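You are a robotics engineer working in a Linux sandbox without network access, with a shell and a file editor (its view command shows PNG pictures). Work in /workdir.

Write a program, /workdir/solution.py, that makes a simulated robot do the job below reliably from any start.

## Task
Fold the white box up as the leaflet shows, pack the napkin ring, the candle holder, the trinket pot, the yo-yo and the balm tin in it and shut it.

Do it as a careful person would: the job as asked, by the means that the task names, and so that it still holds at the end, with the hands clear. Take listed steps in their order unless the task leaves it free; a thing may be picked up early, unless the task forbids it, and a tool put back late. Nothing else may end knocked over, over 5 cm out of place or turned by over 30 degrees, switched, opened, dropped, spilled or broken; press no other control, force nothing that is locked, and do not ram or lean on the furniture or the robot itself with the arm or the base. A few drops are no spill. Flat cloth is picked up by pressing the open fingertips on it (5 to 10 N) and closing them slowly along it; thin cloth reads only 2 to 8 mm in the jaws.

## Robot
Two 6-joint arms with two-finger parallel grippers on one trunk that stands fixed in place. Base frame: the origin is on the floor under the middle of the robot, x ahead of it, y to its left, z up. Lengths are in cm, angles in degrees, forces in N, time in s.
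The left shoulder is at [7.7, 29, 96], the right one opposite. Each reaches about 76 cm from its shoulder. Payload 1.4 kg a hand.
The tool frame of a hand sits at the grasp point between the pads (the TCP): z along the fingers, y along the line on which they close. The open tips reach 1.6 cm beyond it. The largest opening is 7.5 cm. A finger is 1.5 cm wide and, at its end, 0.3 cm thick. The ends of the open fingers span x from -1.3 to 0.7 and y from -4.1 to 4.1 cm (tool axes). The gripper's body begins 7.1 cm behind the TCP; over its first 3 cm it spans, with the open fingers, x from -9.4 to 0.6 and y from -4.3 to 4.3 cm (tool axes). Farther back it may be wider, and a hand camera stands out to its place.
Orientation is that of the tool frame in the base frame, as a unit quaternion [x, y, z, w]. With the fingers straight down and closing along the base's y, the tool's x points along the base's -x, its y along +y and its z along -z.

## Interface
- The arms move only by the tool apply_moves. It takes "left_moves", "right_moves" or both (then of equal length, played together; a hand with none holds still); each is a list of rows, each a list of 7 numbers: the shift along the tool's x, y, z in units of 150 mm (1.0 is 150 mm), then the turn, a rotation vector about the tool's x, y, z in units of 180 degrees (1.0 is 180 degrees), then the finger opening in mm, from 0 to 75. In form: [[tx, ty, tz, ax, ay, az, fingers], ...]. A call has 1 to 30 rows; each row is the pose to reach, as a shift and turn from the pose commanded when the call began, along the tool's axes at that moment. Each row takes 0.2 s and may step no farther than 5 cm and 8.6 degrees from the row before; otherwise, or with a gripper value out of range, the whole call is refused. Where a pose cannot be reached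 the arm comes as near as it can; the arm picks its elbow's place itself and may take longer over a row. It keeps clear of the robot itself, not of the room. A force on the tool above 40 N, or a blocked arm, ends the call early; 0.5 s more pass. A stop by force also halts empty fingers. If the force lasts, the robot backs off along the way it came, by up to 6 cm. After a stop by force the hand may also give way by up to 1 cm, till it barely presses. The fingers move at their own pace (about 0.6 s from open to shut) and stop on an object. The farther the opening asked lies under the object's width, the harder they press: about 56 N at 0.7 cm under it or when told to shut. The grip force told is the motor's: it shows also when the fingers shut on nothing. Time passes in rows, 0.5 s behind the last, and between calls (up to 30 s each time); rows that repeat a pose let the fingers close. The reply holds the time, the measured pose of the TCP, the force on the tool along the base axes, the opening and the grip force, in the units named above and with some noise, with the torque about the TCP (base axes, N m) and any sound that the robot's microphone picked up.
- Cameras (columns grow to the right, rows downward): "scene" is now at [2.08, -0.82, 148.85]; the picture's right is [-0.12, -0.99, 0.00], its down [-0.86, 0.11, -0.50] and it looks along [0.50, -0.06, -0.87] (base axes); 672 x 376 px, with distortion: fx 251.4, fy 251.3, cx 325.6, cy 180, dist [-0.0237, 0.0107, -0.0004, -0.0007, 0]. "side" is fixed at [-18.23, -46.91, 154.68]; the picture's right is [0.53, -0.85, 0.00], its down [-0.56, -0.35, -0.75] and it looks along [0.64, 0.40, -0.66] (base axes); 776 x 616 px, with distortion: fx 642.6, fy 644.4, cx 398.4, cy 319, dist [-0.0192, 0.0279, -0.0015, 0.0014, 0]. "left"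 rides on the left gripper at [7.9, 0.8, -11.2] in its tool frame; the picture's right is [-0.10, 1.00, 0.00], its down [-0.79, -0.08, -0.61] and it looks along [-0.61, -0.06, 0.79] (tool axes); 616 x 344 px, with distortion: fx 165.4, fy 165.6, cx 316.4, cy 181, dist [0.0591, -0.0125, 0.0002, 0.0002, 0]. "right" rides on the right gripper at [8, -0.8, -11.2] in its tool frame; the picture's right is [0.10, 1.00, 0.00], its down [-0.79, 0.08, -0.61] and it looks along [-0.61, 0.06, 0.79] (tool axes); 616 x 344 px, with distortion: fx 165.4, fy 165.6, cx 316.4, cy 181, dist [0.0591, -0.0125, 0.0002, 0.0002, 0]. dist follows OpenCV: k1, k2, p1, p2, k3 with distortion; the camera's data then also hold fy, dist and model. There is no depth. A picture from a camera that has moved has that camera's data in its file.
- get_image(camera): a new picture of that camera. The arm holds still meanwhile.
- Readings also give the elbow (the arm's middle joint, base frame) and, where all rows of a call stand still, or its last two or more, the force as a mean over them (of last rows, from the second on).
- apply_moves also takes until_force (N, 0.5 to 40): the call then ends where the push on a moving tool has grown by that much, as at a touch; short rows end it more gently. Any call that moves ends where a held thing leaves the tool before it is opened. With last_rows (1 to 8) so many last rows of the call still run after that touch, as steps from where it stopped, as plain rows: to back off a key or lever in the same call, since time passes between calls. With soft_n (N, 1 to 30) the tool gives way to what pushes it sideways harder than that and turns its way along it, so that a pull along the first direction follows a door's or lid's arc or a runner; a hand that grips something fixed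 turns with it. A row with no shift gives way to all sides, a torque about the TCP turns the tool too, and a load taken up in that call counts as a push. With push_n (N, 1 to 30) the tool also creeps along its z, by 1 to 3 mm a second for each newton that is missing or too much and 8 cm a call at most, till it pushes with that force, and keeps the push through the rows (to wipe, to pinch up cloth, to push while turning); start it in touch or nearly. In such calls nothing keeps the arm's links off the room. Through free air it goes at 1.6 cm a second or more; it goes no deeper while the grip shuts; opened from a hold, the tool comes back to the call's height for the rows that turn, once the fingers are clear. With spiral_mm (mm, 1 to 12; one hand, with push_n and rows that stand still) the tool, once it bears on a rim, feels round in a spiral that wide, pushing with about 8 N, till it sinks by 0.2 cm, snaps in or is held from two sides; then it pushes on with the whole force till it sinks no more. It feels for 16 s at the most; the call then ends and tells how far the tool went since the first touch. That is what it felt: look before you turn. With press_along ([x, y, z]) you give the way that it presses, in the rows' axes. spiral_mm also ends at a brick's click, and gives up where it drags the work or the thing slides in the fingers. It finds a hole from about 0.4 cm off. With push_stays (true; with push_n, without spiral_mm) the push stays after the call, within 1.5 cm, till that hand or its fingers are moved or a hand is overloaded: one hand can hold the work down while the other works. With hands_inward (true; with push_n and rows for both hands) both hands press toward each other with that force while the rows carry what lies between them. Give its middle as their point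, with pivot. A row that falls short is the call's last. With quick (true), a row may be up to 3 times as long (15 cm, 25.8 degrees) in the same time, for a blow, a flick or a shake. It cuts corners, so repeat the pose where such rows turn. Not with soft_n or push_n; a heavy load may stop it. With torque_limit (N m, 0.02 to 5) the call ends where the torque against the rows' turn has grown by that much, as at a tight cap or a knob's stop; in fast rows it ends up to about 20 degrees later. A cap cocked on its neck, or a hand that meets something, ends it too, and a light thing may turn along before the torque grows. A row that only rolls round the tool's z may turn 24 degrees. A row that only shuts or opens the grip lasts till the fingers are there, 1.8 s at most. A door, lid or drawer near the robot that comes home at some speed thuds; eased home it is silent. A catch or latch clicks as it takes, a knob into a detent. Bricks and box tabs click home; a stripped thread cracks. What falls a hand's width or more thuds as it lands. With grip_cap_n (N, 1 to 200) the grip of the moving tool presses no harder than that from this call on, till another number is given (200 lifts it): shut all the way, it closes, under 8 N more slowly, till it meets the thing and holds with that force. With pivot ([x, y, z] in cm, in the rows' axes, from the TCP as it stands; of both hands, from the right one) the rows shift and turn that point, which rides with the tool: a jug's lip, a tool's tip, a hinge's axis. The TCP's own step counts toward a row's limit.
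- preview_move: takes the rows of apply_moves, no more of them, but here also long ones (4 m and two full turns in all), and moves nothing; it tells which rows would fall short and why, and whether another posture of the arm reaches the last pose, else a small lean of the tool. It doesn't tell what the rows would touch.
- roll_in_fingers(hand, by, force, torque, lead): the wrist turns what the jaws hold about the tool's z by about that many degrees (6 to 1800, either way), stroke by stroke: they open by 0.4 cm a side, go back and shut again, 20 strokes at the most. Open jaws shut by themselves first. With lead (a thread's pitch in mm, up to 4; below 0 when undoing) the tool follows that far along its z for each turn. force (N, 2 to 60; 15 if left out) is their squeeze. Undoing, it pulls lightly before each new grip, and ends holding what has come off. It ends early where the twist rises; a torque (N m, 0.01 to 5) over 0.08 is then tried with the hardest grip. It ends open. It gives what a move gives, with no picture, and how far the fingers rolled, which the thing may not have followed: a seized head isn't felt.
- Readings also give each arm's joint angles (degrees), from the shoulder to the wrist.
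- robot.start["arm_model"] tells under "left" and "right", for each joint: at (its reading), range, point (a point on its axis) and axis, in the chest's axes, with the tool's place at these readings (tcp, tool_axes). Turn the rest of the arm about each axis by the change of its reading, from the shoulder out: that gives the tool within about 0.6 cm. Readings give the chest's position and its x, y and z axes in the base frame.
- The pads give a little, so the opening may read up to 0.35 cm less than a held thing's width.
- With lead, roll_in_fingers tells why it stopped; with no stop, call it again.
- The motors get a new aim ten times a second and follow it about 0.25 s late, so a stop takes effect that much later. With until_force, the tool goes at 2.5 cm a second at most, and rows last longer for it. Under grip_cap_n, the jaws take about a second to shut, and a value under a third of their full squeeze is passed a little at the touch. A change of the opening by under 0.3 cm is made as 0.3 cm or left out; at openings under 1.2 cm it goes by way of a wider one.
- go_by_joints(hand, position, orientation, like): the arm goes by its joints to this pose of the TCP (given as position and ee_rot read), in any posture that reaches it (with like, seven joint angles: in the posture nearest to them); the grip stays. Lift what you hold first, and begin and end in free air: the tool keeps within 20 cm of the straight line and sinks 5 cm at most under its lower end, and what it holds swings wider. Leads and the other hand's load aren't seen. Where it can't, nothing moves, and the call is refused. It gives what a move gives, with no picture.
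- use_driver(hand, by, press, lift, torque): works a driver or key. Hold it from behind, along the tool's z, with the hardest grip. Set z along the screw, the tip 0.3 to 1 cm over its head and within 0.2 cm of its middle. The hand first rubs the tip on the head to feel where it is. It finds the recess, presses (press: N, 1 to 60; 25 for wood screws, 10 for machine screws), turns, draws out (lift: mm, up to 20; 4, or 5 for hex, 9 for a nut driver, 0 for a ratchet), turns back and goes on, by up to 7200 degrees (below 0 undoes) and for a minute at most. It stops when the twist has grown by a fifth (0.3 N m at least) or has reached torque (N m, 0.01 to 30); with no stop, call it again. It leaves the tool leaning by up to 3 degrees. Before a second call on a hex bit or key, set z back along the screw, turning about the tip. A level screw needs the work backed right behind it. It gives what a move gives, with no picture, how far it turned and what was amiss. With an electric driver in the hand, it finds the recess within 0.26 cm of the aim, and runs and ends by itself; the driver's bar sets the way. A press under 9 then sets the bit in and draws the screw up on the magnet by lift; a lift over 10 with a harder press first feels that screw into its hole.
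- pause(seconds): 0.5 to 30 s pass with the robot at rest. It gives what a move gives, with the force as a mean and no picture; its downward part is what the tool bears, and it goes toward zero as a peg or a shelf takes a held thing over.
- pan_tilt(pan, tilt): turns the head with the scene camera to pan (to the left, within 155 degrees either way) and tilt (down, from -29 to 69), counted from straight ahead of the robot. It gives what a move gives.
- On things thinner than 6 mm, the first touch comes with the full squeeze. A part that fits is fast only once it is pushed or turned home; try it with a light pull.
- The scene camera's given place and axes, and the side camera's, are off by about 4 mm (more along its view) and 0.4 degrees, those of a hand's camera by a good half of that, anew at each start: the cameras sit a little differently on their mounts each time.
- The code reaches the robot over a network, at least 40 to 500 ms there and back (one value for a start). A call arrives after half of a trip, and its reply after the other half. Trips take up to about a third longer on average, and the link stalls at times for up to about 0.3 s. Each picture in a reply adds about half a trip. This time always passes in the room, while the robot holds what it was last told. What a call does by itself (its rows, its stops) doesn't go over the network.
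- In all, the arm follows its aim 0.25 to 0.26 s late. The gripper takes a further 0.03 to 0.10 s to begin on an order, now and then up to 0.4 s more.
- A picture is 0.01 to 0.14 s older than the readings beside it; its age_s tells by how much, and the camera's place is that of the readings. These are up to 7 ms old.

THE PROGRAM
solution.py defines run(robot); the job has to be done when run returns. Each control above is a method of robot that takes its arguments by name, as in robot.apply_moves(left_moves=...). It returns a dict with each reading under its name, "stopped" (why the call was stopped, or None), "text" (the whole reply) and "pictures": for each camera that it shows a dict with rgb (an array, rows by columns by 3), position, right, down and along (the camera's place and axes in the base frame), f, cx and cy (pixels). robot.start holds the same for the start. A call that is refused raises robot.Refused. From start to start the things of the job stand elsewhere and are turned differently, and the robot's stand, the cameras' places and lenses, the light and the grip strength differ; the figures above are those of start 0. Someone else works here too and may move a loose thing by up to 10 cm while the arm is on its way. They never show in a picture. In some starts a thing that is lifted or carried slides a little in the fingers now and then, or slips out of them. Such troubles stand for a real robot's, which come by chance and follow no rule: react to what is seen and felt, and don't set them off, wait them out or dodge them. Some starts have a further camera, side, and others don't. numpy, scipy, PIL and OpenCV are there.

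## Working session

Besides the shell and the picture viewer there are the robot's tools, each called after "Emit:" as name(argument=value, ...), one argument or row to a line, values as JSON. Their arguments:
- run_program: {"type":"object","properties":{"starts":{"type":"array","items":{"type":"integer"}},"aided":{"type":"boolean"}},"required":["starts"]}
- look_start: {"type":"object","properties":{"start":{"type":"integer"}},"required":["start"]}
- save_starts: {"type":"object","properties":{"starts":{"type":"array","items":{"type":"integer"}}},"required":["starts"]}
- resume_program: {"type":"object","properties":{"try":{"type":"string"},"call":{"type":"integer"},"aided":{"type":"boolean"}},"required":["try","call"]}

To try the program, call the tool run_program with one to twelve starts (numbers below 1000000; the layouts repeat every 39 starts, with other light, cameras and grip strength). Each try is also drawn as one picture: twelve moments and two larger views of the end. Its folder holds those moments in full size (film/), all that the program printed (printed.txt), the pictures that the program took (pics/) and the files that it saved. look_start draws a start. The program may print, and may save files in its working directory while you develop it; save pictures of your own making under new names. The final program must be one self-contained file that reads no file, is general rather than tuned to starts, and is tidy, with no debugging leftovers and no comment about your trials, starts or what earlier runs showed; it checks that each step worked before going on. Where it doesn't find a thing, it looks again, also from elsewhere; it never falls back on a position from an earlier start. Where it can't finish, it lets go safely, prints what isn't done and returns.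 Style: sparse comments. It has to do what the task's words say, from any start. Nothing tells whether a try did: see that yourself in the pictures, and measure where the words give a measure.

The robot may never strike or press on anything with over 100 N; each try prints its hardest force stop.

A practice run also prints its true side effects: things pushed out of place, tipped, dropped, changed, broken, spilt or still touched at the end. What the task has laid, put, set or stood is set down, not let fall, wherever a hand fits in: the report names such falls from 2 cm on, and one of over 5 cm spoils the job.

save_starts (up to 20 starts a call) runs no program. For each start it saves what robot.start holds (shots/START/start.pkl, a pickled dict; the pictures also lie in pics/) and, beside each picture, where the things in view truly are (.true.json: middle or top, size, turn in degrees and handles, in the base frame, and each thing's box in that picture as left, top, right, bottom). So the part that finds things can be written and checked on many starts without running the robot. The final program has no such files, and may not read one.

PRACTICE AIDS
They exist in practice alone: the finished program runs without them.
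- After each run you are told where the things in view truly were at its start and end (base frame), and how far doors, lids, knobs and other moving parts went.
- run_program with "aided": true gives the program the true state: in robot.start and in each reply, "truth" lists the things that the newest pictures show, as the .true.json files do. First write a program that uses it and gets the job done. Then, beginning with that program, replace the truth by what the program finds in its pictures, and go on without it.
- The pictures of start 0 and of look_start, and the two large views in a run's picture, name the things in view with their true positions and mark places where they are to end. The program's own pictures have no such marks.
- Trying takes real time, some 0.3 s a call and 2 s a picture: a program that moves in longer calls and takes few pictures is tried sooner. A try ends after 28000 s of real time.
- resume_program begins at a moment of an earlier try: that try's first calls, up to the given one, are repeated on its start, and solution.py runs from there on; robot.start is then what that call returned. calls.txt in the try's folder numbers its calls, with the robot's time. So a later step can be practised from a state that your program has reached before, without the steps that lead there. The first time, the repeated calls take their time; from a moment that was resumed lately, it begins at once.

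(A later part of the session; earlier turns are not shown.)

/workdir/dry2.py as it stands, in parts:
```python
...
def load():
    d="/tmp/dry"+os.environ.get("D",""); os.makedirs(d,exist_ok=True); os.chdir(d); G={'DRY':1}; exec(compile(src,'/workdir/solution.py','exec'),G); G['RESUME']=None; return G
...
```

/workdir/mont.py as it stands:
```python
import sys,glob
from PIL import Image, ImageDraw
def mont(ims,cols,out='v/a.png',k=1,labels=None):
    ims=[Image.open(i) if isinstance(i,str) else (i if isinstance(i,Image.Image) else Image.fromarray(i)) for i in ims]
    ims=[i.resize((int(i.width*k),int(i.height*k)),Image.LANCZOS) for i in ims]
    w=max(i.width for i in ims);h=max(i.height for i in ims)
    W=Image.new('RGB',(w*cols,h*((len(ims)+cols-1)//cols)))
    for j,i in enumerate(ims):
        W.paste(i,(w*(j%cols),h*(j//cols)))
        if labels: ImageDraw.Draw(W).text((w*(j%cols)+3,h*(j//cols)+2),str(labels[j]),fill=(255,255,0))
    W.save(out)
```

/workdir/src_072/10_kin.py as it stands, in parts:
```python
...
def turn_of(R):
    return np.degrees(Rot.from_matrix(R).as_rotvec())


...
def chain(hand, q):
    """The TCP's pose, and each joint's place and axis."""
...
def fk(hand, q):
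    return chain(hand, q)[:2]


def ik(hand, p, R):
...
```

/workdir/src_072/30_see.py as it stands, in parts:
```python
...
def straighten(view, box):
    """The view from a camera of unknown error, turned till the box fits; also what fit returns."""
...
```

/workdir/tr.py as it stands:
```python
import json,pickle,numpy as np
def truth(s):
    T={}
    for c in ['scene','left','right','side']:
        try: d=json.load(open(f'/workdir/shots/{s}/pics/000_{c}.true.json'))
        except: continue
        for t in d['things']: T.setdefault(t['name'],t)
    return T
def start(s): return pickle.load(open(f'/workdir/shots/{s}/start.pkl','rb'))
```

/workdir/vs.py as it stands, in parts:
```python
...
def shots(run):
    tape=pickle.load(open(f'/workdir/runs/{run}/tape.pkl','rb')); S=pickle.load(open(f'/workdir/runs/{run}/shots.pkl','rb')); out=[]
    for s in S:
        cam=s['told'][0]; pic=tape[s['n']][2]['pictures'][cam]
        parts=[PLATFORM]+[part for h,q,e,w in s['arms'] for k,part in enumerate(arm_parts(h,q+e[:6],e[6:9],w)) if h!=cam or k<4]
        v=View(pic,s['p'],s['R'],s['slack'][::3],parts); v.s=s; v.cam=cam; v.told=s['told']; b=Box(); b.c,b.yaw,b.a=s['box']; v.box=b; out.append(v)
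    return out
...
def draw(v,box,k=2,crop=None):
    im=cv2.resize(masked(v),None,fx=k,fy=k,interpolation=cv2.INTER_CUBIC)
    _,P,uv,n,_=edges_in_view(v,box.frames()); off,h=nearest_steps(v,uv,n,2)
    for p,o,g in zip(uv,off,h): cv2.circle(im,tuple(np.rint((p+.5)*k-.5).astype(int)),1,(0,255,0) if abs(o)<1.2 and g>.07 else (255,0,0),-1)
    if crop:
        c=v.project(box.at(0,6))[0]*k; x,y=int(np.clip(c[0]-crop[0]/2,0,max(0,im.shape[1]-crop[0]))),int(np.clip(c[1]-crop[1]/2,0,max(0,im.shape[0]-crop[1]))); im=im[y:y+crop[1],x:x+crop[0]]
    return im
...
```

```bash
cd /workdir; cat > t19.py <<'EOF'
from vs import *
V=shots('073_start112')
W=[v for v in V if v.cam=='right']
for v in W: print(v.s['n'],v.s['tag'],v.told[1].round(0))
v=[v for v in W if v.s['tag'].startswith('steady')][0]
cv2.imwrite('v/a.png',draw(v,v.box,2)[...,::-1])
EOF
python3 t19.py; sed -n 1,281p src/30_see.py
```

```text
20 learn right [ 59.  30.  92.  25. 114.  32.]
23 learn right [ 41.  39.  87.  29.  60. -39.]
26 learn right [33. 45. 82. 30. 54. 44.]
29 learn right [ 45.  56.  51.  60.  80. -22.]
36 pick napkin ring right 49 22 [ 46.  18. 117.  31.  88.  -1.]
48 pick yo-yo right 30 32 [27. 57. 57. 42. 89. -1.]
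60 pick candle holder right 43 22 [40. 48. 69. 49. 88. -2.]
109 learn right [ 55.  32.  91.  31. 112.  30.]
112 learn right [ 37.  33.  96.  30.  60. -41.]
115 learn right [25. 38. 94. 32. 50. 35.]
118 learn right [ 45.  57.  50.  61.  80. -22.]
201 steady right 4.0 -2.0 [ 45.  67.  40.  47.  69. -26.]
213 steady right 4.0 -2.0 [ 45.  69.  37.  48.  69. -26.]
225 steady right 4.0 -2.0 [ 45.  70.  36.  49.  69. -26.]
237 steady right 4.0 -2.0 [ 45.  70.  35.  49.  69. -26.]
249 steady right 4.0 -2.0 [ 45.  70.  36.  49.  69. -26.]
261 steady right 4.0 -2.0 [ 45.  69.  36.  49.  69. -26.]
273 steady right 4.0 -2.0 [ 45.  68.  38.  48.  69. -26.]
# ---------------------------------------------------------------- seeing

def cuboid(*spans):
    return np.stack(np.meshgrid(*spans), -1).reshape(-1, 3)


def tube(a, b, r):
    d = unit(np.subtract(b, a))
    u = unit(np.cross(d, [.3, .5, .8]))
    turn = np.linspace(0, 2 * np.pi, 10, endpoint=False)[:, None]
    ring = r * (u * np.cos(turn) + np.cross(d, u) * np.sin(turn))
    return np.concatenate([ring + p for p in np.linspace(a, b, 6)])


FINGER = np.array([[x, y, 1.6 - h] for h in (0, .7, 1.4, 2.2, 3.2, 4.4, 5.7, 7.1, 8.7)
                   for x in np.linspace(.75, max(-9.2, -.7 - 1.2 * h), 2 + int(h)) for y in (0, min(2.8, .35 + .345 * h))])
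PLATFORM = cuboid(np.linspace(-10, 15.3, 6), np.linspace(-42, 42, 12), (83.5, 89))


def arm_parts(hand, q, shift, width):
    """Convex lumps that together cover an arm."""
    p, R, joints, axes = chain(hand, q)
    side = SIDE[hand]
    finger = FINGER + Y * width / 2
    tool = [finger, finger * [1, -1, 1], cuboid(np.linspace(-9.4, .8, 6), (-4.6, 0, 4.6), (-10.5, -7.1)),
            tube((-4.4, 0, -10), (-4.4, 0, -21), 3.6),
            cuboid((6.6, 10.2), (.8 * side - 1.8, .8 * side + 1.8), (-13.8, -10.2)),
            tube((-1, 0, -15), (8, .8 * side, -12.5), 1)]
    elbow = joints[2]
    bend = elbow + rot(Z, -side * q[0]) @ rot(Y, q[1] + q[2] - 90) @ [2, 0, 6]
    links = [tube(joints[1] - Z * 6, elbow, 3.8), tube(elbow * 1.4 - bend * .4, bend * 1.4 - elbow * .4, 4.8),
             tube(bend, joints[3], 3.6), tube(joints[3], joints[4], 3.6), tube(joints[4], joints[4] + side * axes[4] * 9, 3.3)]
    return [part @ R.T + p + shift for part in tool] + [part + shift for part in links]


class View:
    """A picture, its camera's pose and what the robot itself hides in it."""

    def __init__(self, picture, p, R, slack, parts=()):
        self.rgb = picture['rgb'].astype(np.float32)
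        self.p, self.R, self.slack = p, R, np.repeat(slack, 3)
        self.f = np.array([picture['f'], picture.get('fy', picture['f'])])
        self.centre = np.array([picture['cx'], picture['cy']])
        self.dist = np.array(picture.get('dist', np.zeros(5)), float)
        red, green, blue = np.moveaxis(cv2.blur(self.rgb, (5, 5)), 2, 0) + 1
        brown = (red > 1.35 * blue) & (red > 1.12 * green) & (red < 1.8 * green) & (red > 50)
        self.wood = np.median(self.rgb[brown], 0) if brown.sum() > 500 else np.array([130., 90, 62])
        # zero on wood, lit or shaded, and about one on lit card
        pale = self.rgb[..., 2] / self.wood[2] - self.rgb[..., 0] / self.wood[0]
        self.pale = cv2.GaussianBlur(pale, (0, 0), .7) / 1.4
        red, green, blue = np.moveaxis(np.log((self.rgb + 4) / (self.wood + 4)), 2, 0)
        self.tint = cv2.GaussianBlur(np.dstack([red - green, blue - green, green]).astype(np.float32), (0, 0), .6)
        self.hidden = np.zeros(pale.shape, np.uint8)
        for part in parts:
            uv, ok = self.project(part)
            if ok.sum() > 2:
                cv2.fillConvexPoly(self.hidden, cv2.convexHull(uv[ok].astype(np.int32)), 1)
        self.hidden = cv2.dilate(self.hidden, np.ones((7, 7), np.uint8))
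        self.hidden[:2] = self.hidden[-2:] = self.hidden[:, :2] = self.hidden[:, -2:] = 1

    def project(self, P):
        Q = (P - self.p) @ self.R
        xy = Q[..., :2] / np.maximum(Q[..., 2:], 1e-3)
        r = np.sum(xy ** 2, -1, keepdims=True)
        ok = (Q[..., 2] > 1) & (r[..., 0] < 12)
        k1, k2, p1, p2, k3 = self.dist
        r = np.minimum(r, 4.5)
        t = np.array([p2, p1])
        bent = xy * (1 + k1 * r + k2 * r ** 2 + k3 * r ** 3 + 2 * (xy @ t)[..., None]) + t * r
        return np.clip(bent * self.f + self.centre, -2000, 2000), ok

    def shows(self, P):
        uv, ok = self.project(P)
        h, w = self.hidden.shape
        i = np.clip(np.rint(uv), 0, [w - 1, h - 1]).astype(int)
        return uv, ok & (self.hidden[i[..., 1], i[..., 0]] == 0)

    def sample(self, uv, image=None):
        image = self.pale if image is None else image
        return map_coordinates(image, [uv[..., 1], uv[..., 0]], order=1, mode='nearest')

    def nudge(self, step):
        self.p = self.p + step[:3]
        self.R = turned(step[3:]) @ self.R

    def tints(self, P):
        """Redness, blueness and brightness beside the table's at these points, and which of them the picture shows."""
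        uv, ok = self.shows(P)
        return np.stack([self.sample(uv, plane) for plane in np.moveaxis(self.tint, 2, 0)], -1), ok


def likeness(tints, tint, spread):
    return np.exp(-np.sum(((tints - tint) / spread) ** 2, -1) / 2)


def build_outline():
    """Points along all panel edges: panel, place, direction, and whether it is a crease."""
    rows, walls = [], np.zeros((len(PANELS), 10, 3))
    for k, (name, (parent, at, axis, poly)) in enumerate(PANELS.items()):
        poly = np.array(poly)
        hull = ConvexHull(poly).equations
        walls[k, :len(hull)] = hull
        for a, b in zip(poly, np.roll(poly, -1, 0)):
            length = np.linalg.norm(b - a)
            along = (b - a) / length
            for t in np.arange(.3, length - .25, .45):
                p = a + along * t
                on = lambda at, axis: abs((p - at) @ [axis[1], -axis[0]]) < .01
                crease = parent is not None and on(at, axis)
                if crease or not any(v[0] == name and on(v[1], v[2]) for v in PANELS.values()):
                    rows.append([k, *p, 0, *along, 0, crease])
    rows = np.array(rows)
    return rows[:, 0].astype(int), rows[:, 1:4], rows[:, 4:7], rows[:, 7] > 0, walls


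EDGE_PANEL, EDGE_AT, EDGE_ALONG, EDGE_CREASE, PANEL_WALLS = build_outline()


def lineage(name):
    return [] if name == 'floor' else [name] + lineage(PANELS[name][0])


MOVED_BY = np.array([[hinge in lineage(name) for hinge in NAMES] for name in NAMES])


def moved_by(hinges):
    return MOVED_BY[:, [NAMES.index(name) for name in hinges]].any(1)


def card_along(origin, P, Rs, ts):
    """How far along the rays through P each panel is met, with P at 1."""
    o = np.einsum('kij,ki->kj', Rs, origin - ts)
    d = np.einsum('kij,ni->nkj', Rs, P - origin)
    t = -o[:, 2] / np.where(abs(d[..., 2]) < 1e-9, 1e-9, d[..., 2])
    xy = o[:, :2] + t[..., None] * d[..., :2]
    within = (np.einsum('nkj,kej->nke', xy, PANEL_WALLS[..., :2]) + PANEL_WALLS[..., 2]).max(2) <= 1e-6
    return np.where(within & (t > 0), t, np.inf)


def edges_in_view(view, frames, only=None, masked=True):
    """Where the picture should step down from card: panel, point, pixel, outward normal, and whether to the table."""
    Rs, ts = (np.array([frames[n][i] for n in NAMES]) for i in (0, 1))
    pick = np.ones(len(EDGE_PANEL), bool) if only is None else only[EDGE_PANEL]
    k, crease = EDGE_PANEL[pick], EDGE_CREASE[pick]
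    mid = np.einsum('nij,nj->ni', Rs[k], EDGE_AT[pick]) + ts[k]
    along = np.einsum('nij,nj->ni', Rs[k], EDGE_ALONG[pick])
    ray = mid - view.p
    depth = np.linalg.norm(ray, axis=1, keepdims=True)
    face = -Rs[k, :, 2] * np.sign(np.sum(Rs[k, :, 2] * ray, 1, keepdims=True))
    outward = np.cross(along, Rs[k, :, 2])
    across = np.cross(ray, along)
    across *= np.sign(np.sum(across * outward, 1, keepdims=True)) / (np.linalg.norm(across, axis=1, keepdims=True) + 1e-9)
    pixel = depth / view.f[0]
    P = mid + CARD / 2 * np.where(crease[:, None], across, face)
    inner = card_along(view.p, mid - across * pixel * 1.2, Rs, ts)
    outer = card_along(view.p, mid + across * (pixel * 2 + .15), Rs, ts).min(1)
    outer[crease] = np.minimum(outer[crease], card_along(view.p, (mid + across * .3)[crease], Rs, ts).min(1))
    own = inner[np.arange(len(k)), k]
    bare = np.isinf(outer) & np.isfinite(own) & (inner.min(1) > np.where(np.isfinite(own), own, 0) - .35 / depth[:, 0])
    # against other card only a cut edge shows, as a dark strip
    strip = ~crease & (-np.sum(outward * ray, 1) > .5 * depth[:, 0]) & np.isfinite(outer) & (outer > 1 + 1 / depth[:, 0])
    strip &= np.where(k[:, None] == np.arange(len(NAMES)), np.inf, inner).min(1) > 1 - .1 / depth[:, 0]
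    k, P, along, across, bare = (np.r_[a[bare | strip & np.isfinite(own)], b[strip]] for a, b in (
        (k, k), (P, mid - CARD / 2 * face), (along, along), (across, -across), (bare, bare)))
    uv, ok = view.shows(P) if masked else view.project(P)
    n = (view.project(P + .05 * along)[0] - uv)[:, ::-1] * [1, -1]
    n *= np.sign(np.sum(n * (view.project(P + .05 * across)[0] - uv), 1, keepdims=True))
    n /= np.linalg.norm(n, axis=1, keepdims=True) + 1e-9
    return k[ok], P[ok], uv[ok], n[ok], bare[ok]


def nearest_steps(view, uv, n, reach):
    """Offset along each normal to the best step down, and its height."""
    s = np.arange(-reach - 2, reach + 2.01, .5)
    line = view.sample(uv[:, None] + s[:, None] * n[:, None])
    step, s = line[:, :-4] - line[:, 4:], s[2:-2]
    peak = (step[:, 1:-1] >= step[:, :-2]) & (step[:, 1:-1] > step[:, 2:])
    merit = np.where(peak, np.minimum(step[:, 1:-1], .35) * np.exp(-(s[1:-1] / reach) ** 2), 0)
    i, j = np.arange(len(uv)), merit.argmax(1) + 1
    a, b, c = step[i, j - 1], step[i, j], step[i, j + 1]
    return s[j] + .25 * np.clip((a - c) / np.minimum(a - 2 * b + c, -1e-6), -1, 1), b * (merit.max(1, initial=0) > 0)


def fit(views, box, play, reaches, only=None):
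    """Move box, creases and cameras till the edges lie on the pictures.

    play: how unsure x, y, yaw and each crease are. Returns the share and count of
    matched edge points, and the information matrix.
    """
    sure = np.concatenate([play] + [v.slack for v in views]) ** -2.
    total = np.zeros(len(sure))
    for reach in reaches:
        frames = box.frames()
        axes = np.array([frames[n][0] @ PANELS[n][2] for n in NAMES[1:]])
        pivots = np.array([box.on(n, *PANELS[n][1]) for n in NAMES[1:]])
        H, g, matched, expected = np.diag(sure), -sure * total, 0, 1
        for i, view in enumerate(views):
            k, P, uv, n, bare = edges_in_view(view, frames, only)
            off, height = nearest_steps(view, uv, n, reach)
            D = np.stack([np.sum((view.project(P + .01 * e)[0] - uv) * n, 1) for e in (X, Y, Z)], 1) * 100
            J = np.zeros((len(P), len(sure)))
            J[:, :2], J[:, 2] = D[:, :2], np.radians(np.cross(P - box.c, D)[:, 2])
            J[:, 3:17] = np.radians(np.sum(np.cross(P[:, None] - pivots, D[:, None]) * axes, 2)) * MOVED_BY[k, 1:]
            J[:, 17 + 6 * i:23 + 6 * i] = -np.c_[D, np.radians(np.cross(P - view.p, D))]
            w = np.clip((height - .05) / .25, 0, 1) / (1 + (off / max(.5, reach / 3)) ** 2) / max(1, reach / 3) ** 2
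            H, g = H + J.T * w @ J, g + J.T @ (w * off)
            found = (abs(off) < 1.2) & (height > .07)
            matched, expected = matched + found.sum(), expected + np.sum(found | bare)
        step = np.linalg.solve(H, g)
        total += step
        box.c, box.yaw = box.c + [*step[:2], 0], box.yaw + step[2]
        for name, d in zip(NAMES[1:], step[3:17]):
            box.a[name] += d
        for view, d in zip(views, step[17:].reshape(-1, 6)):
            view.nudge(d)
    return matched / expected, matched, H


def scan(views, box, name, low, high, only):
    """The crease angle that the pictures support best, and that support."""
    angles = np.arange(low, high + 1, 2.)
    support = np.zeros(len(angles))
    for i, a in enumerate(angles):
        frames = box.frames(**{name: a})
        for view in views:
            uv, n = edges_in_view(view, frames, only)[2:4]
            step = view.sample(uv - n) - view.sample(uv + n)
            support[i] += np.sum(np.clip(step / .2, -.3, 1) - .2)
    return angles[support.argmax()], support.max()


def outline_support(views, box):
    """How many more points of the box's outline the pictures show than not."""
    support = 0
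    for view in views:
        _, _, uv, n, bare = edges_in_view(view, box.frames())
        off, height = nearest_steps(view, uv[bare], n[bare], 2)
        support += np.sum(np.where((abs(off) < 1.2) & (height > .07), 1, -1))
    return support


def search(view, box, centres, yaws, gap=3):
    """Try the box in many places of one picture and leave it in the best."""
    soft = np.clip(cv2.GaussianBlur(view.pale, (0, 0), gap / 3) / .35, 0, 1)
    best = -np.inf, box.c, box.yaw
    for box.yaw in yaws:
        _, P, _, n, _ = edges_in_view(view, box.frames(), masked=False)
        P, n = P[::len(P) // 80 + 1], n[::len(P) // 80 + 1] * gap
        uv, ok = view.shows(P + (centres - box.c)[:, None])
        score = np.mean((view.sample(uv - n, soft) - view.sample(uv + n, soft) - .15) * ok, 1)
        best = max(best, (score.max(), centres[score.argmax()], box.yaw), key=lambda b: b[0])
    score, box.c, box.yaw = best
    return score


def places(x, y, half_x, half_y, step):
    return cuboid(np.arange(x - half_x, x + half_x + .01, step), np.arange(y - half_y, y + half_y + .01, step), [TABLE])


def straighten(view, box):
    """The view from a camera of unknown error, turned till the box fits; also what fit returns."""
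    soft = np.clip(cv2.GaussianBlur(view.pale, (0, 0), 2.5) / .35, 0, 1)
    turns = cuboid(np.arange(-12, 12.1, 1.5), np.arange(-12, 12.1, 1.5), np.arange(-9, 10, 3)) @ view.R.T
    _, P, uv, n, _ = edges_in_view(view, box.frames(), masked=False)
    pick = np.flatnonzero((abs(uv - view.centre) < view.centre + 40).all(1))[::3]
    pivot = view.p + view.R[:, 1] * 8
    uv, ok = view.shows((P[pick] - pivot) @ turned(turns) + pivot)
    score = np.sum((view.sample(uv - 5 * n[pick], soft) - view.sample(uv + 5 * n[pick], soft) - .15) * ok, 1) / (ok.sum(1) + 20)
    best = None
    for turn in [np.zeros(3), *turns[np.argsort(-score)[:24:2]]]:
        trial = copy.copy(view)
        trial.slack = np.repeat([1.5, 4.], 3)
        trial.nudge(np.r_[(turned(turn) - np.eye(3)) @ (view.p - pivot), turn])
        result = trial, *fit([trial], copy.deepcopy(box), np.r_[.01, .01, .01, np.full(14, .2)], [14, 11, 9, 6, 4, 3, 2, 2])
        if best is None or result[1] > best[1]:
            best = result
        if best[1] > .88:
            break
    return best
```

View /workdir/v/a.png

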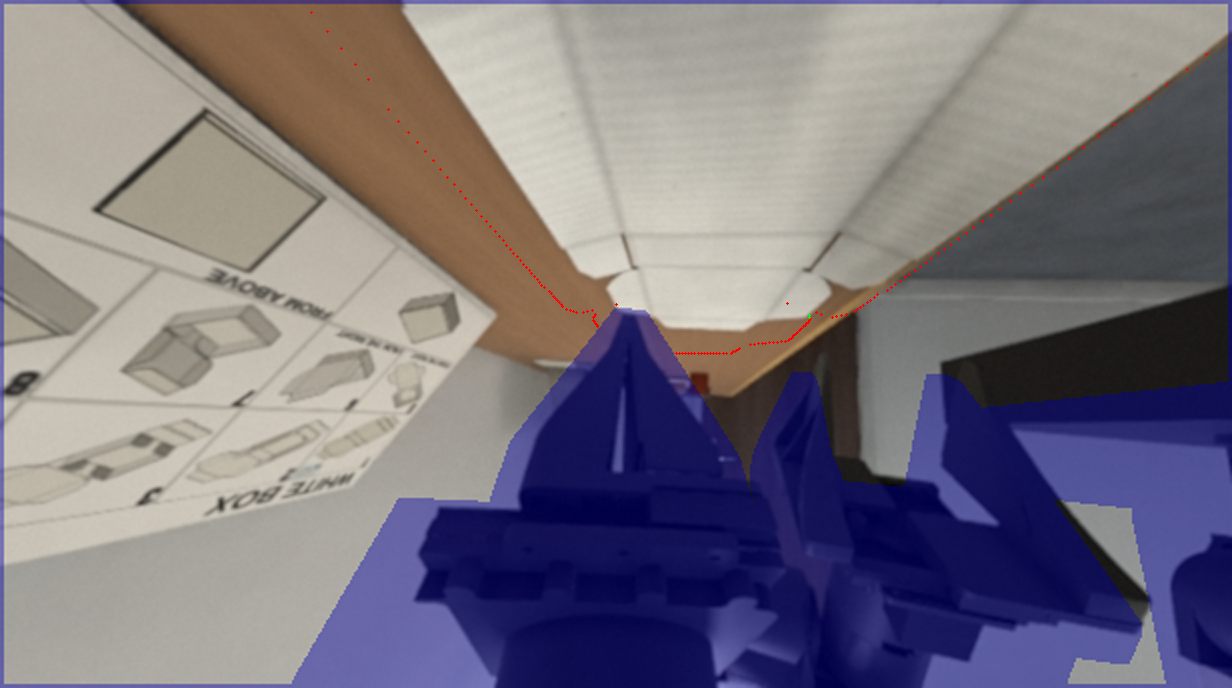

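```bash
cd /workdir; grep "misfit" runs/073_start112/log.txt; grep "misfit" runs/073_start93/log.txt | tail -12;  grep "misfit" runs/073_start80/log.txt | tail -11; cat cals.py | head -20
```

```text
     misfit before [-1.25 -1.11 -9.44 -1.02  2.39 -0.87] rms 0.2
     misfit before [  7.36  -3.02   1.95 -13.51  -0.26 -12.24] rms 0.11
     misfit before [ 2.6  -0.91 -1.29  2.09  0.1   0.57] rms 0.44
     misfit before [-5.6  -1.27 -0.2   0.36  0.99  1.88] rms 0.63
     misfit before [-2.34  1.08  0.18 -2.31  0.93 -0.64] rms 0.68
     misfit before [-24.69  37.12  41.28  40.07 -31.38  -7.64] rms 0.65
     misfit before [ -1.48  -7.8    7.16  15.48 -10.36  -0.04] rms 0.66
     misfit before [-1.41 -4.8  -3.94  1.73 -2.18 -1.73] rms 0.69
     misfit before [-2.94 -3.37 -2.97 -0.06  0.17  0.56] rms 0.68
     misfit before [-0.15 -0.18 -0.41 -0.06  1.08  0.03] rms 0.63
     misfit before [ 0.98  1.1   1.01  0.4   0.86 -1.05] rms 0.62
     misfit before [-0.68 -0.17  1.46  0.97 -0.66  0.36] rms 0.62
     misfit before [-0.89 -0.2  -0.65 -0.06 -0.76  0.34] rms 0.6
     misfit before [-1.62 -0.53 -1.92  0.09 -0.24  0.64] rms 0.58
     misfit before [-1.48  1.19 -0.96  0.76 -0.9  -0.94] rms 0.59
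     misfit before [ 2.77 -0.33 -0.69  2.01 -0.23 -0.65] rms 0.63
     misfit before [-1.14  2.06 -1.38 -0.15  1.34  1.27] rms 0.66
     misfit before [-0.2   0.49 -0.58 -1.86  0.77 -1.61] rms 0.67
     misfit before [ 0.91 -1.29 -0.27  0.95 -0.86 -0.28] rms 0.67
     misfit before [-2.08 -0.2  -0.63 -0.06 -0.32 -0.11] rms 0.67
     misfit before [ 0.14 -0.39  0.09  0.56  0.02  0.2 ] rms 0.66
     misfit before [-0.25  0.    0.4  -0.38 -0.06 -0.48] rms 0.61
     misfit before [ 0.38 -0.21 -0.15  1.21  0.99  0.85] rms 0.6
     misfit before [ 0.54 -0.28  0.12  0.11  0.11  0.45] rms 0.58
     misfit before [ 0.11  1.5  -0.15 -1.1  -0.49 -0.45] rms 0.57
     misfit before [ 0.65  0.23 -0.12  0.16 -0.22  0.45] rms 0.56
     misfit before [-0.65 -0.01  0.71  0.29 -0.8  -0.55] rms 0.55
     misfit before [ 2.24 -0.27 -1.61  0.78  0.07 -1.44] rms 0.58
     misfit before [-2.96  0.73  0.02 -0.54  1.33  2.29] rms 0.64
     misfit before [ 0.12  0.49  0.14 -2.11  0.62 -1.09] rms 0.64
     misfit before [-0.79 -1.79  0.11  0.62 -0.06  0.5 ] rms 0.65
     misfit before [-0.97  0.36  0.3  -0.32 -0.16  0.27] rms 0.64
     misfit before [ 0.09  0.1   0.37 -0.32 -0.35 -0.31] rms 0.58
     misfit before [-0.31  0.58 -0.34  0.7   0.8   1.87] rms 0.59
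     misfit before [ 0.12 -0.24  1.04  0.53 -0.36  0.36] rms 0.58
     misfit before [-0.15  1.17  0.5  -0.38 -1.04 -1.07] rms 0.58
     misfit before [ 0.69 -0.06 -0.07  0.59 -0.26 -0.61] rms 0.57
     misfit before [-0.67  0.64  0.19  2.19 -1.02 -0.61] rms 0.59
     misfit before [ 3.03 -1.34 -1.57  2.06 -0.32 -1.03] rms 0.68
     misfit before [-2.29 -0.18 -0.63  0.28  1.4   1.74] rms 0.71
     misfit before [-0.11  0.52 -0.45 -0.96  0.31 -1.17] rms 0.7
     misfit before [ 0.49 -2.28 -0.12  1.03 -0.2  -0.31] rms 0.71
     misfit before [-1.12 -0.71  0.04  0.67 -0.37 -0.08] rms 0.71
CAL={18: {'left': [0.741, -0.244, 0.03, -4.43, 1.472, -0.304, -1.821, 0.251, 0.041, -0.011, 0.03, -0.153, -0.505, -0.104, -0.012], 'right': [0.236, 0.754, -0.234, 2.084, 1.64, -0.749, 0.791, 0.081, 0.123, 0.16, 0.251, -0.058, -0.102, -0.05, -0.052]}, 22: {'left': [-0.732, -0.115, 0.439, 3.462, -1.082, 1.528, 1.635, 0.136, -0.394, -0.095, -0.068, 0.042, 0.055, 0.115, 0.023], 'right': [-0.223, 1.941, -0.988, 3.744, 0.011, -2.263, 1.251, -0.33, 0.127, -0.046, 0.051, -0.14, -0.364, -0.518, -0.017]}, 28: {'left': [-0.021, -0.246, 0.906, 1.298, 0.952, 2.101, 1.039, 0.042, -0.093, -0.152, -0.033, -0.243, -0.023, -0.121, 0.01], 'right': [0.873, 0.187, 0.173, 0.855, 3.566, 2.615, 0.411, 0.139, 0.169, 0.112, -0.024, -0.017, -0.052, -0.024, 0.007]}, 1: {'left': [0.401, -0.663, 2.195, 1.025, 1.768, 4.613, 1.813, 0.021, 0.211, 0.073, -0.081, -0.49, 0.17, 0.015, 0.027], 'right': [-1.182, 0.369, 0.72, -1.691, -2.577, -1.053, -0.593, -0.057, 0.016, -0.112, -0.0, -0.122, -0.077, -0.503, 0.004]}}
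```

```bash
cd /workdir; grep -A2 "== steady right 4 -2\|== steady right 4.0 -2" runs/07[123]_start{34,73,54,93,111,103}/log.txt 2>/dev/null | grep look | cut -c1-140; cat > t20.py <<'EOF'
from vs import *
import sys
for run in sys.argv[1:]:
  V=shots(run); print(run,[a[2].round(2) for a in V[-1].s['arms']][1])
  for v in V:
    if v.cam!='right' or v.box.a['side L']>50 or not v.s['tag'].startswith(('steady','pick')): continue
    w,share,count,H=straighten(v,v.box)
    print(v.s['n'],v.s['tag'][:18],v.told[1].round(0),f'{share:.2f}/{count}','dp',w.p-v.p,'dR',turn_of(w.R@v.R.T),'sd',np.sqrt(np.diag(np.linalg.inv(H))[17:]).round(1))
EOF
python3 t20.py 073_start112 072_start73 071_start34 073_start93
```

```text
runs/072_start73/log.txt-   #233 look r 0.97/173 moved 0.67 [39.   20.53] 1.7 err [0.6  1.53] 1.7
runs/072_start54/log.txt-   #231 look r 0.99/168 moved 0.11 [36.21 17.85] 0.7 err [-0.39 -0.85] -2.3
runs/073_start93/log.txt-   #240 look r 0.99/171 moved 0.04 [36.5 18. ] 0.3 err [-0.4 -0.9] -1.7
runs/073_start111/log.txt-   #214 look r 0.99/169 moved 0.37 [38.59 19.55] 2.4 err [-0.71  1.55] 2.4
runs/073_start103/log.txt-   #228 look r 0.99/165 moved 0.12 [38.38 17.78] 1.0 err [-0.52  1.18] 2.0
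073_start112 [ 2.02 -0.35 -0.97 -7.08  1.17  0.23 -1.55 -0.36  0.23 -0.08  0.23  0.27  0.1  -0.13 -0.06]
36 pick napkin ring r [ 46.  18. 117.  31.  88.  -1.] 0.97/126 dp [ 0.17  0.46 -0.11] dR [ 0.34 -0.29  0.09] sd [0.3 0.4 0.5 0.2 0.5 0.3]
48 pick yo-yo right 3 [27. 57. 57. 42. 89. -1.] 0.99/160 dp [-0.27  0.28 -0.24] dR [ 0.25 -0.09  0.44] sd [0.2 0.2 0.3 0.2 0.2 0.1]
60 pick candle holder [40. 48. 69. 49. 88. -2.] 1.00/201 dp [-0.08  0.17 -0.08] dR [ 0.11 -0.14  0.1 ] sd [0.1 0.1 0.1 0.1 0.2 0.1]
201 steady right 4.0 - [ 45.  67.  40.  47.  69. -26.] 0.99/179 dp [0.66 0.47 1.4 ] dR [ 2.64 -2.7  -0.32] sd [0.1 0.1 0.  0.1 0.2 0.1]
213 steady right 4.0 - [ 45.  69.  37.  48.  69. -26.] 0.99/187 dp [1.06 1.03 2.11] dR [ 3.93 -3.74 -0.14] sd [0.1 0.1 0.1 0.2 0.2 0.1]
225 steady right 4.0 - [ 45.  70.  36.  49.  69. -26.] 0.99/187 dp [1.13 1.08 2.31] dR [ 4.24 -4.01 -0.16] sd [0.1 0.1 0.1 0.2 0.2 0.1]
237 steady right 4.0 - [ 45.  70.  35.  49.  69. -26.] 0.99/188 dp [1.27 1.34 2.65] dR [ 4.87 -4.48 -0.1 ] sd [0.1 0.1 0.1 0.2 0.2 0.1]
249 steady right 4.0 - [ 45.  70.  36.  49.  69. -26.] 0.99/188 dp [1.32 1.33 2.86] dR [ 4.87 -4.53 -0.16] sd [0.1 0.1 0.1 0.2 0.2 0.1]
261 steady right 4.0 - [ 45.  69.  36.  49.  69. -26.] 0.99/187 dp [0.97 0.95 2.06] dR [ 3.97 -3.72 -0.15] sd [0.1 0.1 0.1 0.2 0.2 0.1]
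273 steady right 4.0 - [ 45.  68.  38.  48.  69. -26.] 0.99/189 dp [0.93 0.89 1.82] dR [ 3.44 -3.26 -0.13] sd [0.1 0.1 0.  0.1 0.2 0.1]
072_start73 [ 1.96 -0.46 -0.88 -7.12  1.17  0.16 -1.48 -0.37  0.21  0.41 -0.08  0.01  0.02  0.18  0.02]
36 pick napkin ring r [ 45.  20. 116.  31.  88.  -2.] 0.97/126 dp [ 0.1   0.32 -0.  ] dR [ 0.31 -0.25  0.02] sd [0.3 0.4 0.5 0.2 0.5 0.3]
48 pick yo-yo right 3 [27. 58. 55. 43. 88. -1.] 0.99/161 dp [-0.28  0.23 -0.25] dR [0.31 0.04 0.4 ] sd [0.2 0.2 0.3 0.2 0.2 0.1]
60 pick candle holder [40. 49. 67. 49. 88. -1.] 1.00/204 dp [-0.02  0.14 -0.05] dR [ 0.15 -0.07  0.03] sd [0.1 0.1 0.1 0.1 0.2 0.1]
233 steady right 4 -2 [ 46.  62.  48.  42.  70. -25.] 0.97/173 dp [-0.5  -0.37 -0.05] dR [-0.16 -0.27 -0.79] sd [0.1 0.2 0.  0.1 0.3 0.1]
071_start34 [ 2.21 -0.67 -0.6  -7.09  1.2  -0.21 -1.26 -0.14  0.09  0.02  0.14  0.2   0.02 -0.07 -0.05]
36 pick napkin ring r [ 46.  19. 117.  31.  88.  -1.] 0.97/127 dp [ 0.04  0.25 -0.02] dR [ 0.27 -0.3   0.05] sd [0.3 0.4 0.5 0.2 0.5 0.3]
48 pick yo-yo right 3 [27. 57. 55. 43. 88. -0.] 0.99/160 dp [-0.22  0.22 -0.24] dR [0.26 0.   0.32] sd [0.2 0.2 0.3 0.2 0.2 0.1]
60 pick candle holder [40. 49. 69. 49. 88. -1.] 1.00/201 dp [-0.07  0.17 -0.09] dR [ 0.09 -0.15  0.13] sd [0.1 0.1 0.1 0.1 0.2 0.1]
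72 pick balm tin righ [34. 66. 45. 30. 88.  0.] 0.99/151 dp [0.09 0.11 0.31] dR [ 0.93 -1.   -0.  ] sd [0.1 0.1 0.2 0.2 0.3 0.1]
74 pick balm tin righ [34. 60. 58. 23. 88.  0.] 0.99/159 dp [-0.16 -0.07 -0.29] dR [0.02 0.14 0.05] sd [0.1 0.2 0.2 0.2 0.2 0.1]
84 pick balm tin righ [34. 66. 46. 29. 88. -0.] 0.99/151 dp [-0.02  0.16  0.27] dR [ 0.9  -1.05 -0.16] sd [0.1 0.1 0.2 0.2 0.3 0.1]
86 pick balm tin righ [34. 61. 58. 23. 88. -0.] 0.99/161 dp [-0.32  0.03 -0.33] dR [-0.05  0.15 -0.02] sd [0.1 0.2 0.2 0.2 0.2 0.1]
96 pick balm tin righ [34. 67. 46. 30. 88. -0.] 0.99/150 dp [0.07 0.14 0.37] dR [ 0.97 -1.13 -0.17] sd [0.1 0.1 0.2 0.2 0.3 0.1]
98 pick balm tin righ [34. 60. 58. 24. 88. -0.] 0.99/165 dp [-0.2  -0.11 -0.29] dR [-0.06  0.13 -0.19] sd [0.1 0.1 0.1 0.2 0.2 0.1]
108 pick balm tin righ [34. 67. 45. 30. 88. -0.] 0.99/150 dp [0.14 0.26 0.46] dR [ 1.15 -1.35 -0.1 ] sd [0.1 0.1 0.2 0.2 0.3 0.1]
110 pick balm tin righ [34. 59. 62. 22. 88. -0.] 0.99/164 dp [-0.44 -0.14 -0.41] dR [-0.31  0.44 -0.05] sd [0.1 0.1 0.1 0.2 0.2 0.1]
120 pick balm tin righ [34. 67. 46. 30. 88. -0.] 0.99/151 dp [-0.02  0.14  0.16] dR [ 0.76 -0.88 -0.16] sd [0.1 0.1 0.2 0.2 0.3 0.1]
133 pick balm tin righ [34. 63. 51. 27. 88. -0.] 0.99/154 dp [-0.35 -0.14 -0.23] dR [ 0.12  0.   -0.15] sd [0.1 0.2 0.2 0.2 0.3 0.1]
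147 pick balm tin righ [34. 64. 50. 27. 88. -0.] 0.99/154 dp [-0.37 -0.14 -0.26] dR [ 0.13 -0.06 -0.19] sd [0.1 0.2 0.2 0.2 0.3 0.1]
073_start93 [-1.96  0.19  0.41  6.76 -0.43  2.58  0.63 -0.48 -0.    0.04 -0.11 -0.11 -0.32 -0.07  0.05]
40 pick candle holder [ 17.  33. 113.  64.  86.   3.] 0.99/71 dp [ 0.07 -0.11 -0.26] dR [ 0.4  -1.1  -0.06] sd [0.5 0.5 0.8 1.  0.5 0.4]
53 pick candle holder [ 21.  33. 113.  60.  75.  19.] 0.99/138 dp [ 0.3   0.13 -0.11] dR [-0.04 -0.85  0.38] sd [0.2 0.1 0.2 0.3 0.2 0.2]
65 pick yo-yo right 4 [ 50.  17. 117.  17.  91.  -1.] 1.00/203 dp [ 0.12 -0.05 -0.13] dR [ 0.32  0.14 -0.11] sd [0.1 0.1 0.1 0.2 0.2 0.1]
77 pick napkin ring r [49. 53. 76. 79. 79. 13.] 0.97/39 dp [0.47 0.17 0.04] dR [ 0.02 -0.6   0.43] sd [0.9 1.4 1.4 1.6 2.3 0.3]
240 steady right 4.0 - [ 52.  48.  73.  15.  73. -25.] 0.99/171 dp [ 0.    0.03 -0.  ] dR [-0.17  0.14 -0.08] sd [0.1 0.1 0.  0.1 0.2 0.1]
```

```bash
cd /workdir; cat > t21.py <<'EOF'
from vs import *
import sys
for run,ns in (('073_start112',(20,23,26,29,36,48,60,201,213,237)),('073_start93',(20,23,40,65,240))):
  tape=pickle.load(open(f'runs/{run}/tape.pkl','rb'))
  for n in ns:
    r=tape[n][2]
    if 'right_position' not in r: r=tape[n-1][2]
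    q=np.delete(r['right_joint angles'],2); p=np.array(r['right_position']); R=Rot.from_quat(r['right_ee_rot']).as_matrix()
    k=ik('right',p,R); p1,R1=fk('right',q)
    print(n,q,'ik-q',k-q,'fk-p',p1-p,turn_of(R1@R.T),'F',r['right_wrist_force'],r['right_torque'],'elbow',np.array(r['right_elbow'])-chain('right',q)[2][2])
EOF
python3 t21.py
```

```text
20 [ 59.5  29.9  91.8  25.2 114.2  32.2] ik-q [-0.02  0.02  0.01 -0.05 -0.06 -0.1 ] fk-p [-0.01 -0.    0.02] [ 0.02 -0.02 -0.09] F [-2.7, -5.5, 0.0] [0.0, 0.08, 0.04] elbow [0.02 0.03 0.01]
23 [ 40.7  38.8  86.9  29.5  60.2 -39. ] ik-q [ 0.01  0.01  0.01 -0.06  0.02  0.01] fk-p [-0.01 -0.01  0.01] [-0.01  0.03  0.01] F [-5.9, -3.5, 0.5] [-0.01, -0.08, -0.03] elbow [0.06 0.02 0.04]
26 [33.3 45.5 82.4 30.4 53.8 44.4] ik-q [ 0.04 -0.05  0.02 -0.01  0.01  0.04] fk-p [ 0.02 -0.03 -0.03] [-0.01  0.01 -0.01] F [5.8, 1.7, -1.3] [-0.09, -0.01, 0.01] elbow [-0.01 -0.05  0.01]
29 [ 44.8  56.6  51.3  59.9  80.2 -22. ] ik-q [-0.05 -0.15  0.2  -0.17  0.04  0.04] fk-p [-0.04  0.03 -0.03] [-0.06  0.1   0.1 ] F [-0.2, -1.2, 0.1] [0.0, 0.06, -0.01] elbow [ 0.04 -0.05 -0.03]
36 [ 45.7  18.2 117.   30.9  88.2  -1.3] ik-q [-0.04 -0.    0.07 -0.04  0.01  0.04] fk-p [0.   0.03 0.02] [ 0.02 -0.02  0.08] F [-2.6, -2.7, 0.5] [0.0, 0.06, -0.05] elbow [ 0.04 -0.03  0.02]
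48 [27.3 56.7 57.1 42.1 88.7 -0.9] ik-q [ 0.03  0.08 -0.22  0.24  0.03 -0.03] fk-p [ 0.01 -0.01 -0.02] [ 0.08 -0.06 -0.04] F [0.5, 0.3, 1.3] [0.0, -0.02, 0.07] elbow [ 0.02 -0.06  0.01]
60 [40.2 48.4 68.7 49.2 88.3 -1.6] ik-q [ 0.03 -0.02  0.04 -0.04  0.05  0.01] fk-p [ 0.01 -0.01  0.  ] [ 0.02  0.04 -0.01] F [-5.2, -4.3, -0.9] [0.02, -0.07, 0.04] elbow [-0.02 -0.04 -0.02]
201 [ 44.9  67.1  39.9  47.1  69.  -25.9] ik-q [ 0.    0.1  -0.22  0.25 -0.09 -0.09] fk-p [ 0.04  0.   -0.  ] [ 0.03 -0.1  -0.12] F [7.7, 6.4, -0.7] [-0.03, 0.01, -0.07] elbow [-0.04  0.02  0.03]
213 [ 45.2  68.8  37.4  48.2  69.  -25.7] ik-q [ 0.01  0.    0.   -0.05  0.03  0.04] fk-p [-0.01 -0.02 -0.  ] [-0.02  0.03  0.03] F [7.6, 7.8, -1.2] [-0.07, 0.04, -0.02] elbow [0.06 0.01 0.06]
237 [ 45.2  69.8  35.7  49.2  69.2 -25.5] ik-q [ 0.04  0.11 -0.27  0.18  0.03 -0.08] fk-p [ 0.01 -0.03 -0.02] [ 0.03  0.05 -0.1 ] F [7.6, 7.8, -0.7] [-0.07, 0.03, -0.03] elbow [ 0.04 -0.01 -0.02]
20 [ 59.1  30.   91.8  25.1 113.6  31.9] ik-q [-0.02  0.02  0.03 -0.   -0.03 -0.11] fk-p [0.   0.03 0.04] [ 0.1  -0.02 -0.08] F [-4.2, -5.3, -0.4] [-0.01, 0.06, -0.05] elbow [-0.02  0.07  0.04]
23 [ 45.5  30.4  97.3  16.2  64.9 -37.3] ik-q [ 0.02 -0.1   0.22 -0.16 -0.04  0.01] fk-p [0.06 0.02 0.01] [-0.06 -0.   -0.04] F [-5.1, -4.1, 0.1] [-0.06, -0.06, -0.07] elbow [0.03 0.04 0.03]
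40 [ 17.2  32.7 113.5  63.6  86.2   3.3] ik-q [-0.    0.03 -0.08 -0.02 -0.02  0.04] fk-p [-0.05 -0.02  0.01] [-0.02  0.07  0.05] F [0.1, -0.1, 2.0] [-0.05, 0.04, 0.04] elbow [-0.04 -0.01 -0.02]
65 [ 50.3  16.9 116.8  17.3  90.9  -1.4] ik-q [ 0.06  0.03 -0.04  0.04  0.1   0.06] fk-p [ 0.01 -0.01  0.  ] [0.06 0.03 0.05] F [3.0, 3.7, -1.1] [0.02, 0.07, -0.05] elbow [0.02 0.05 0.05]
240 [ 52.1  48.1  72.7  15.1  72.9 -24.7] ik-q [-0.03 -0.04 -0.   -0.02  0.11 -0.03] fk-p [-0.06  0.02 -0.04] [0.   0.12 0.08] F [-5.3, -5.9, -0.1] [0.05, -0.01, -0.06] elbow [ 0.    0.02 -0.03]
```

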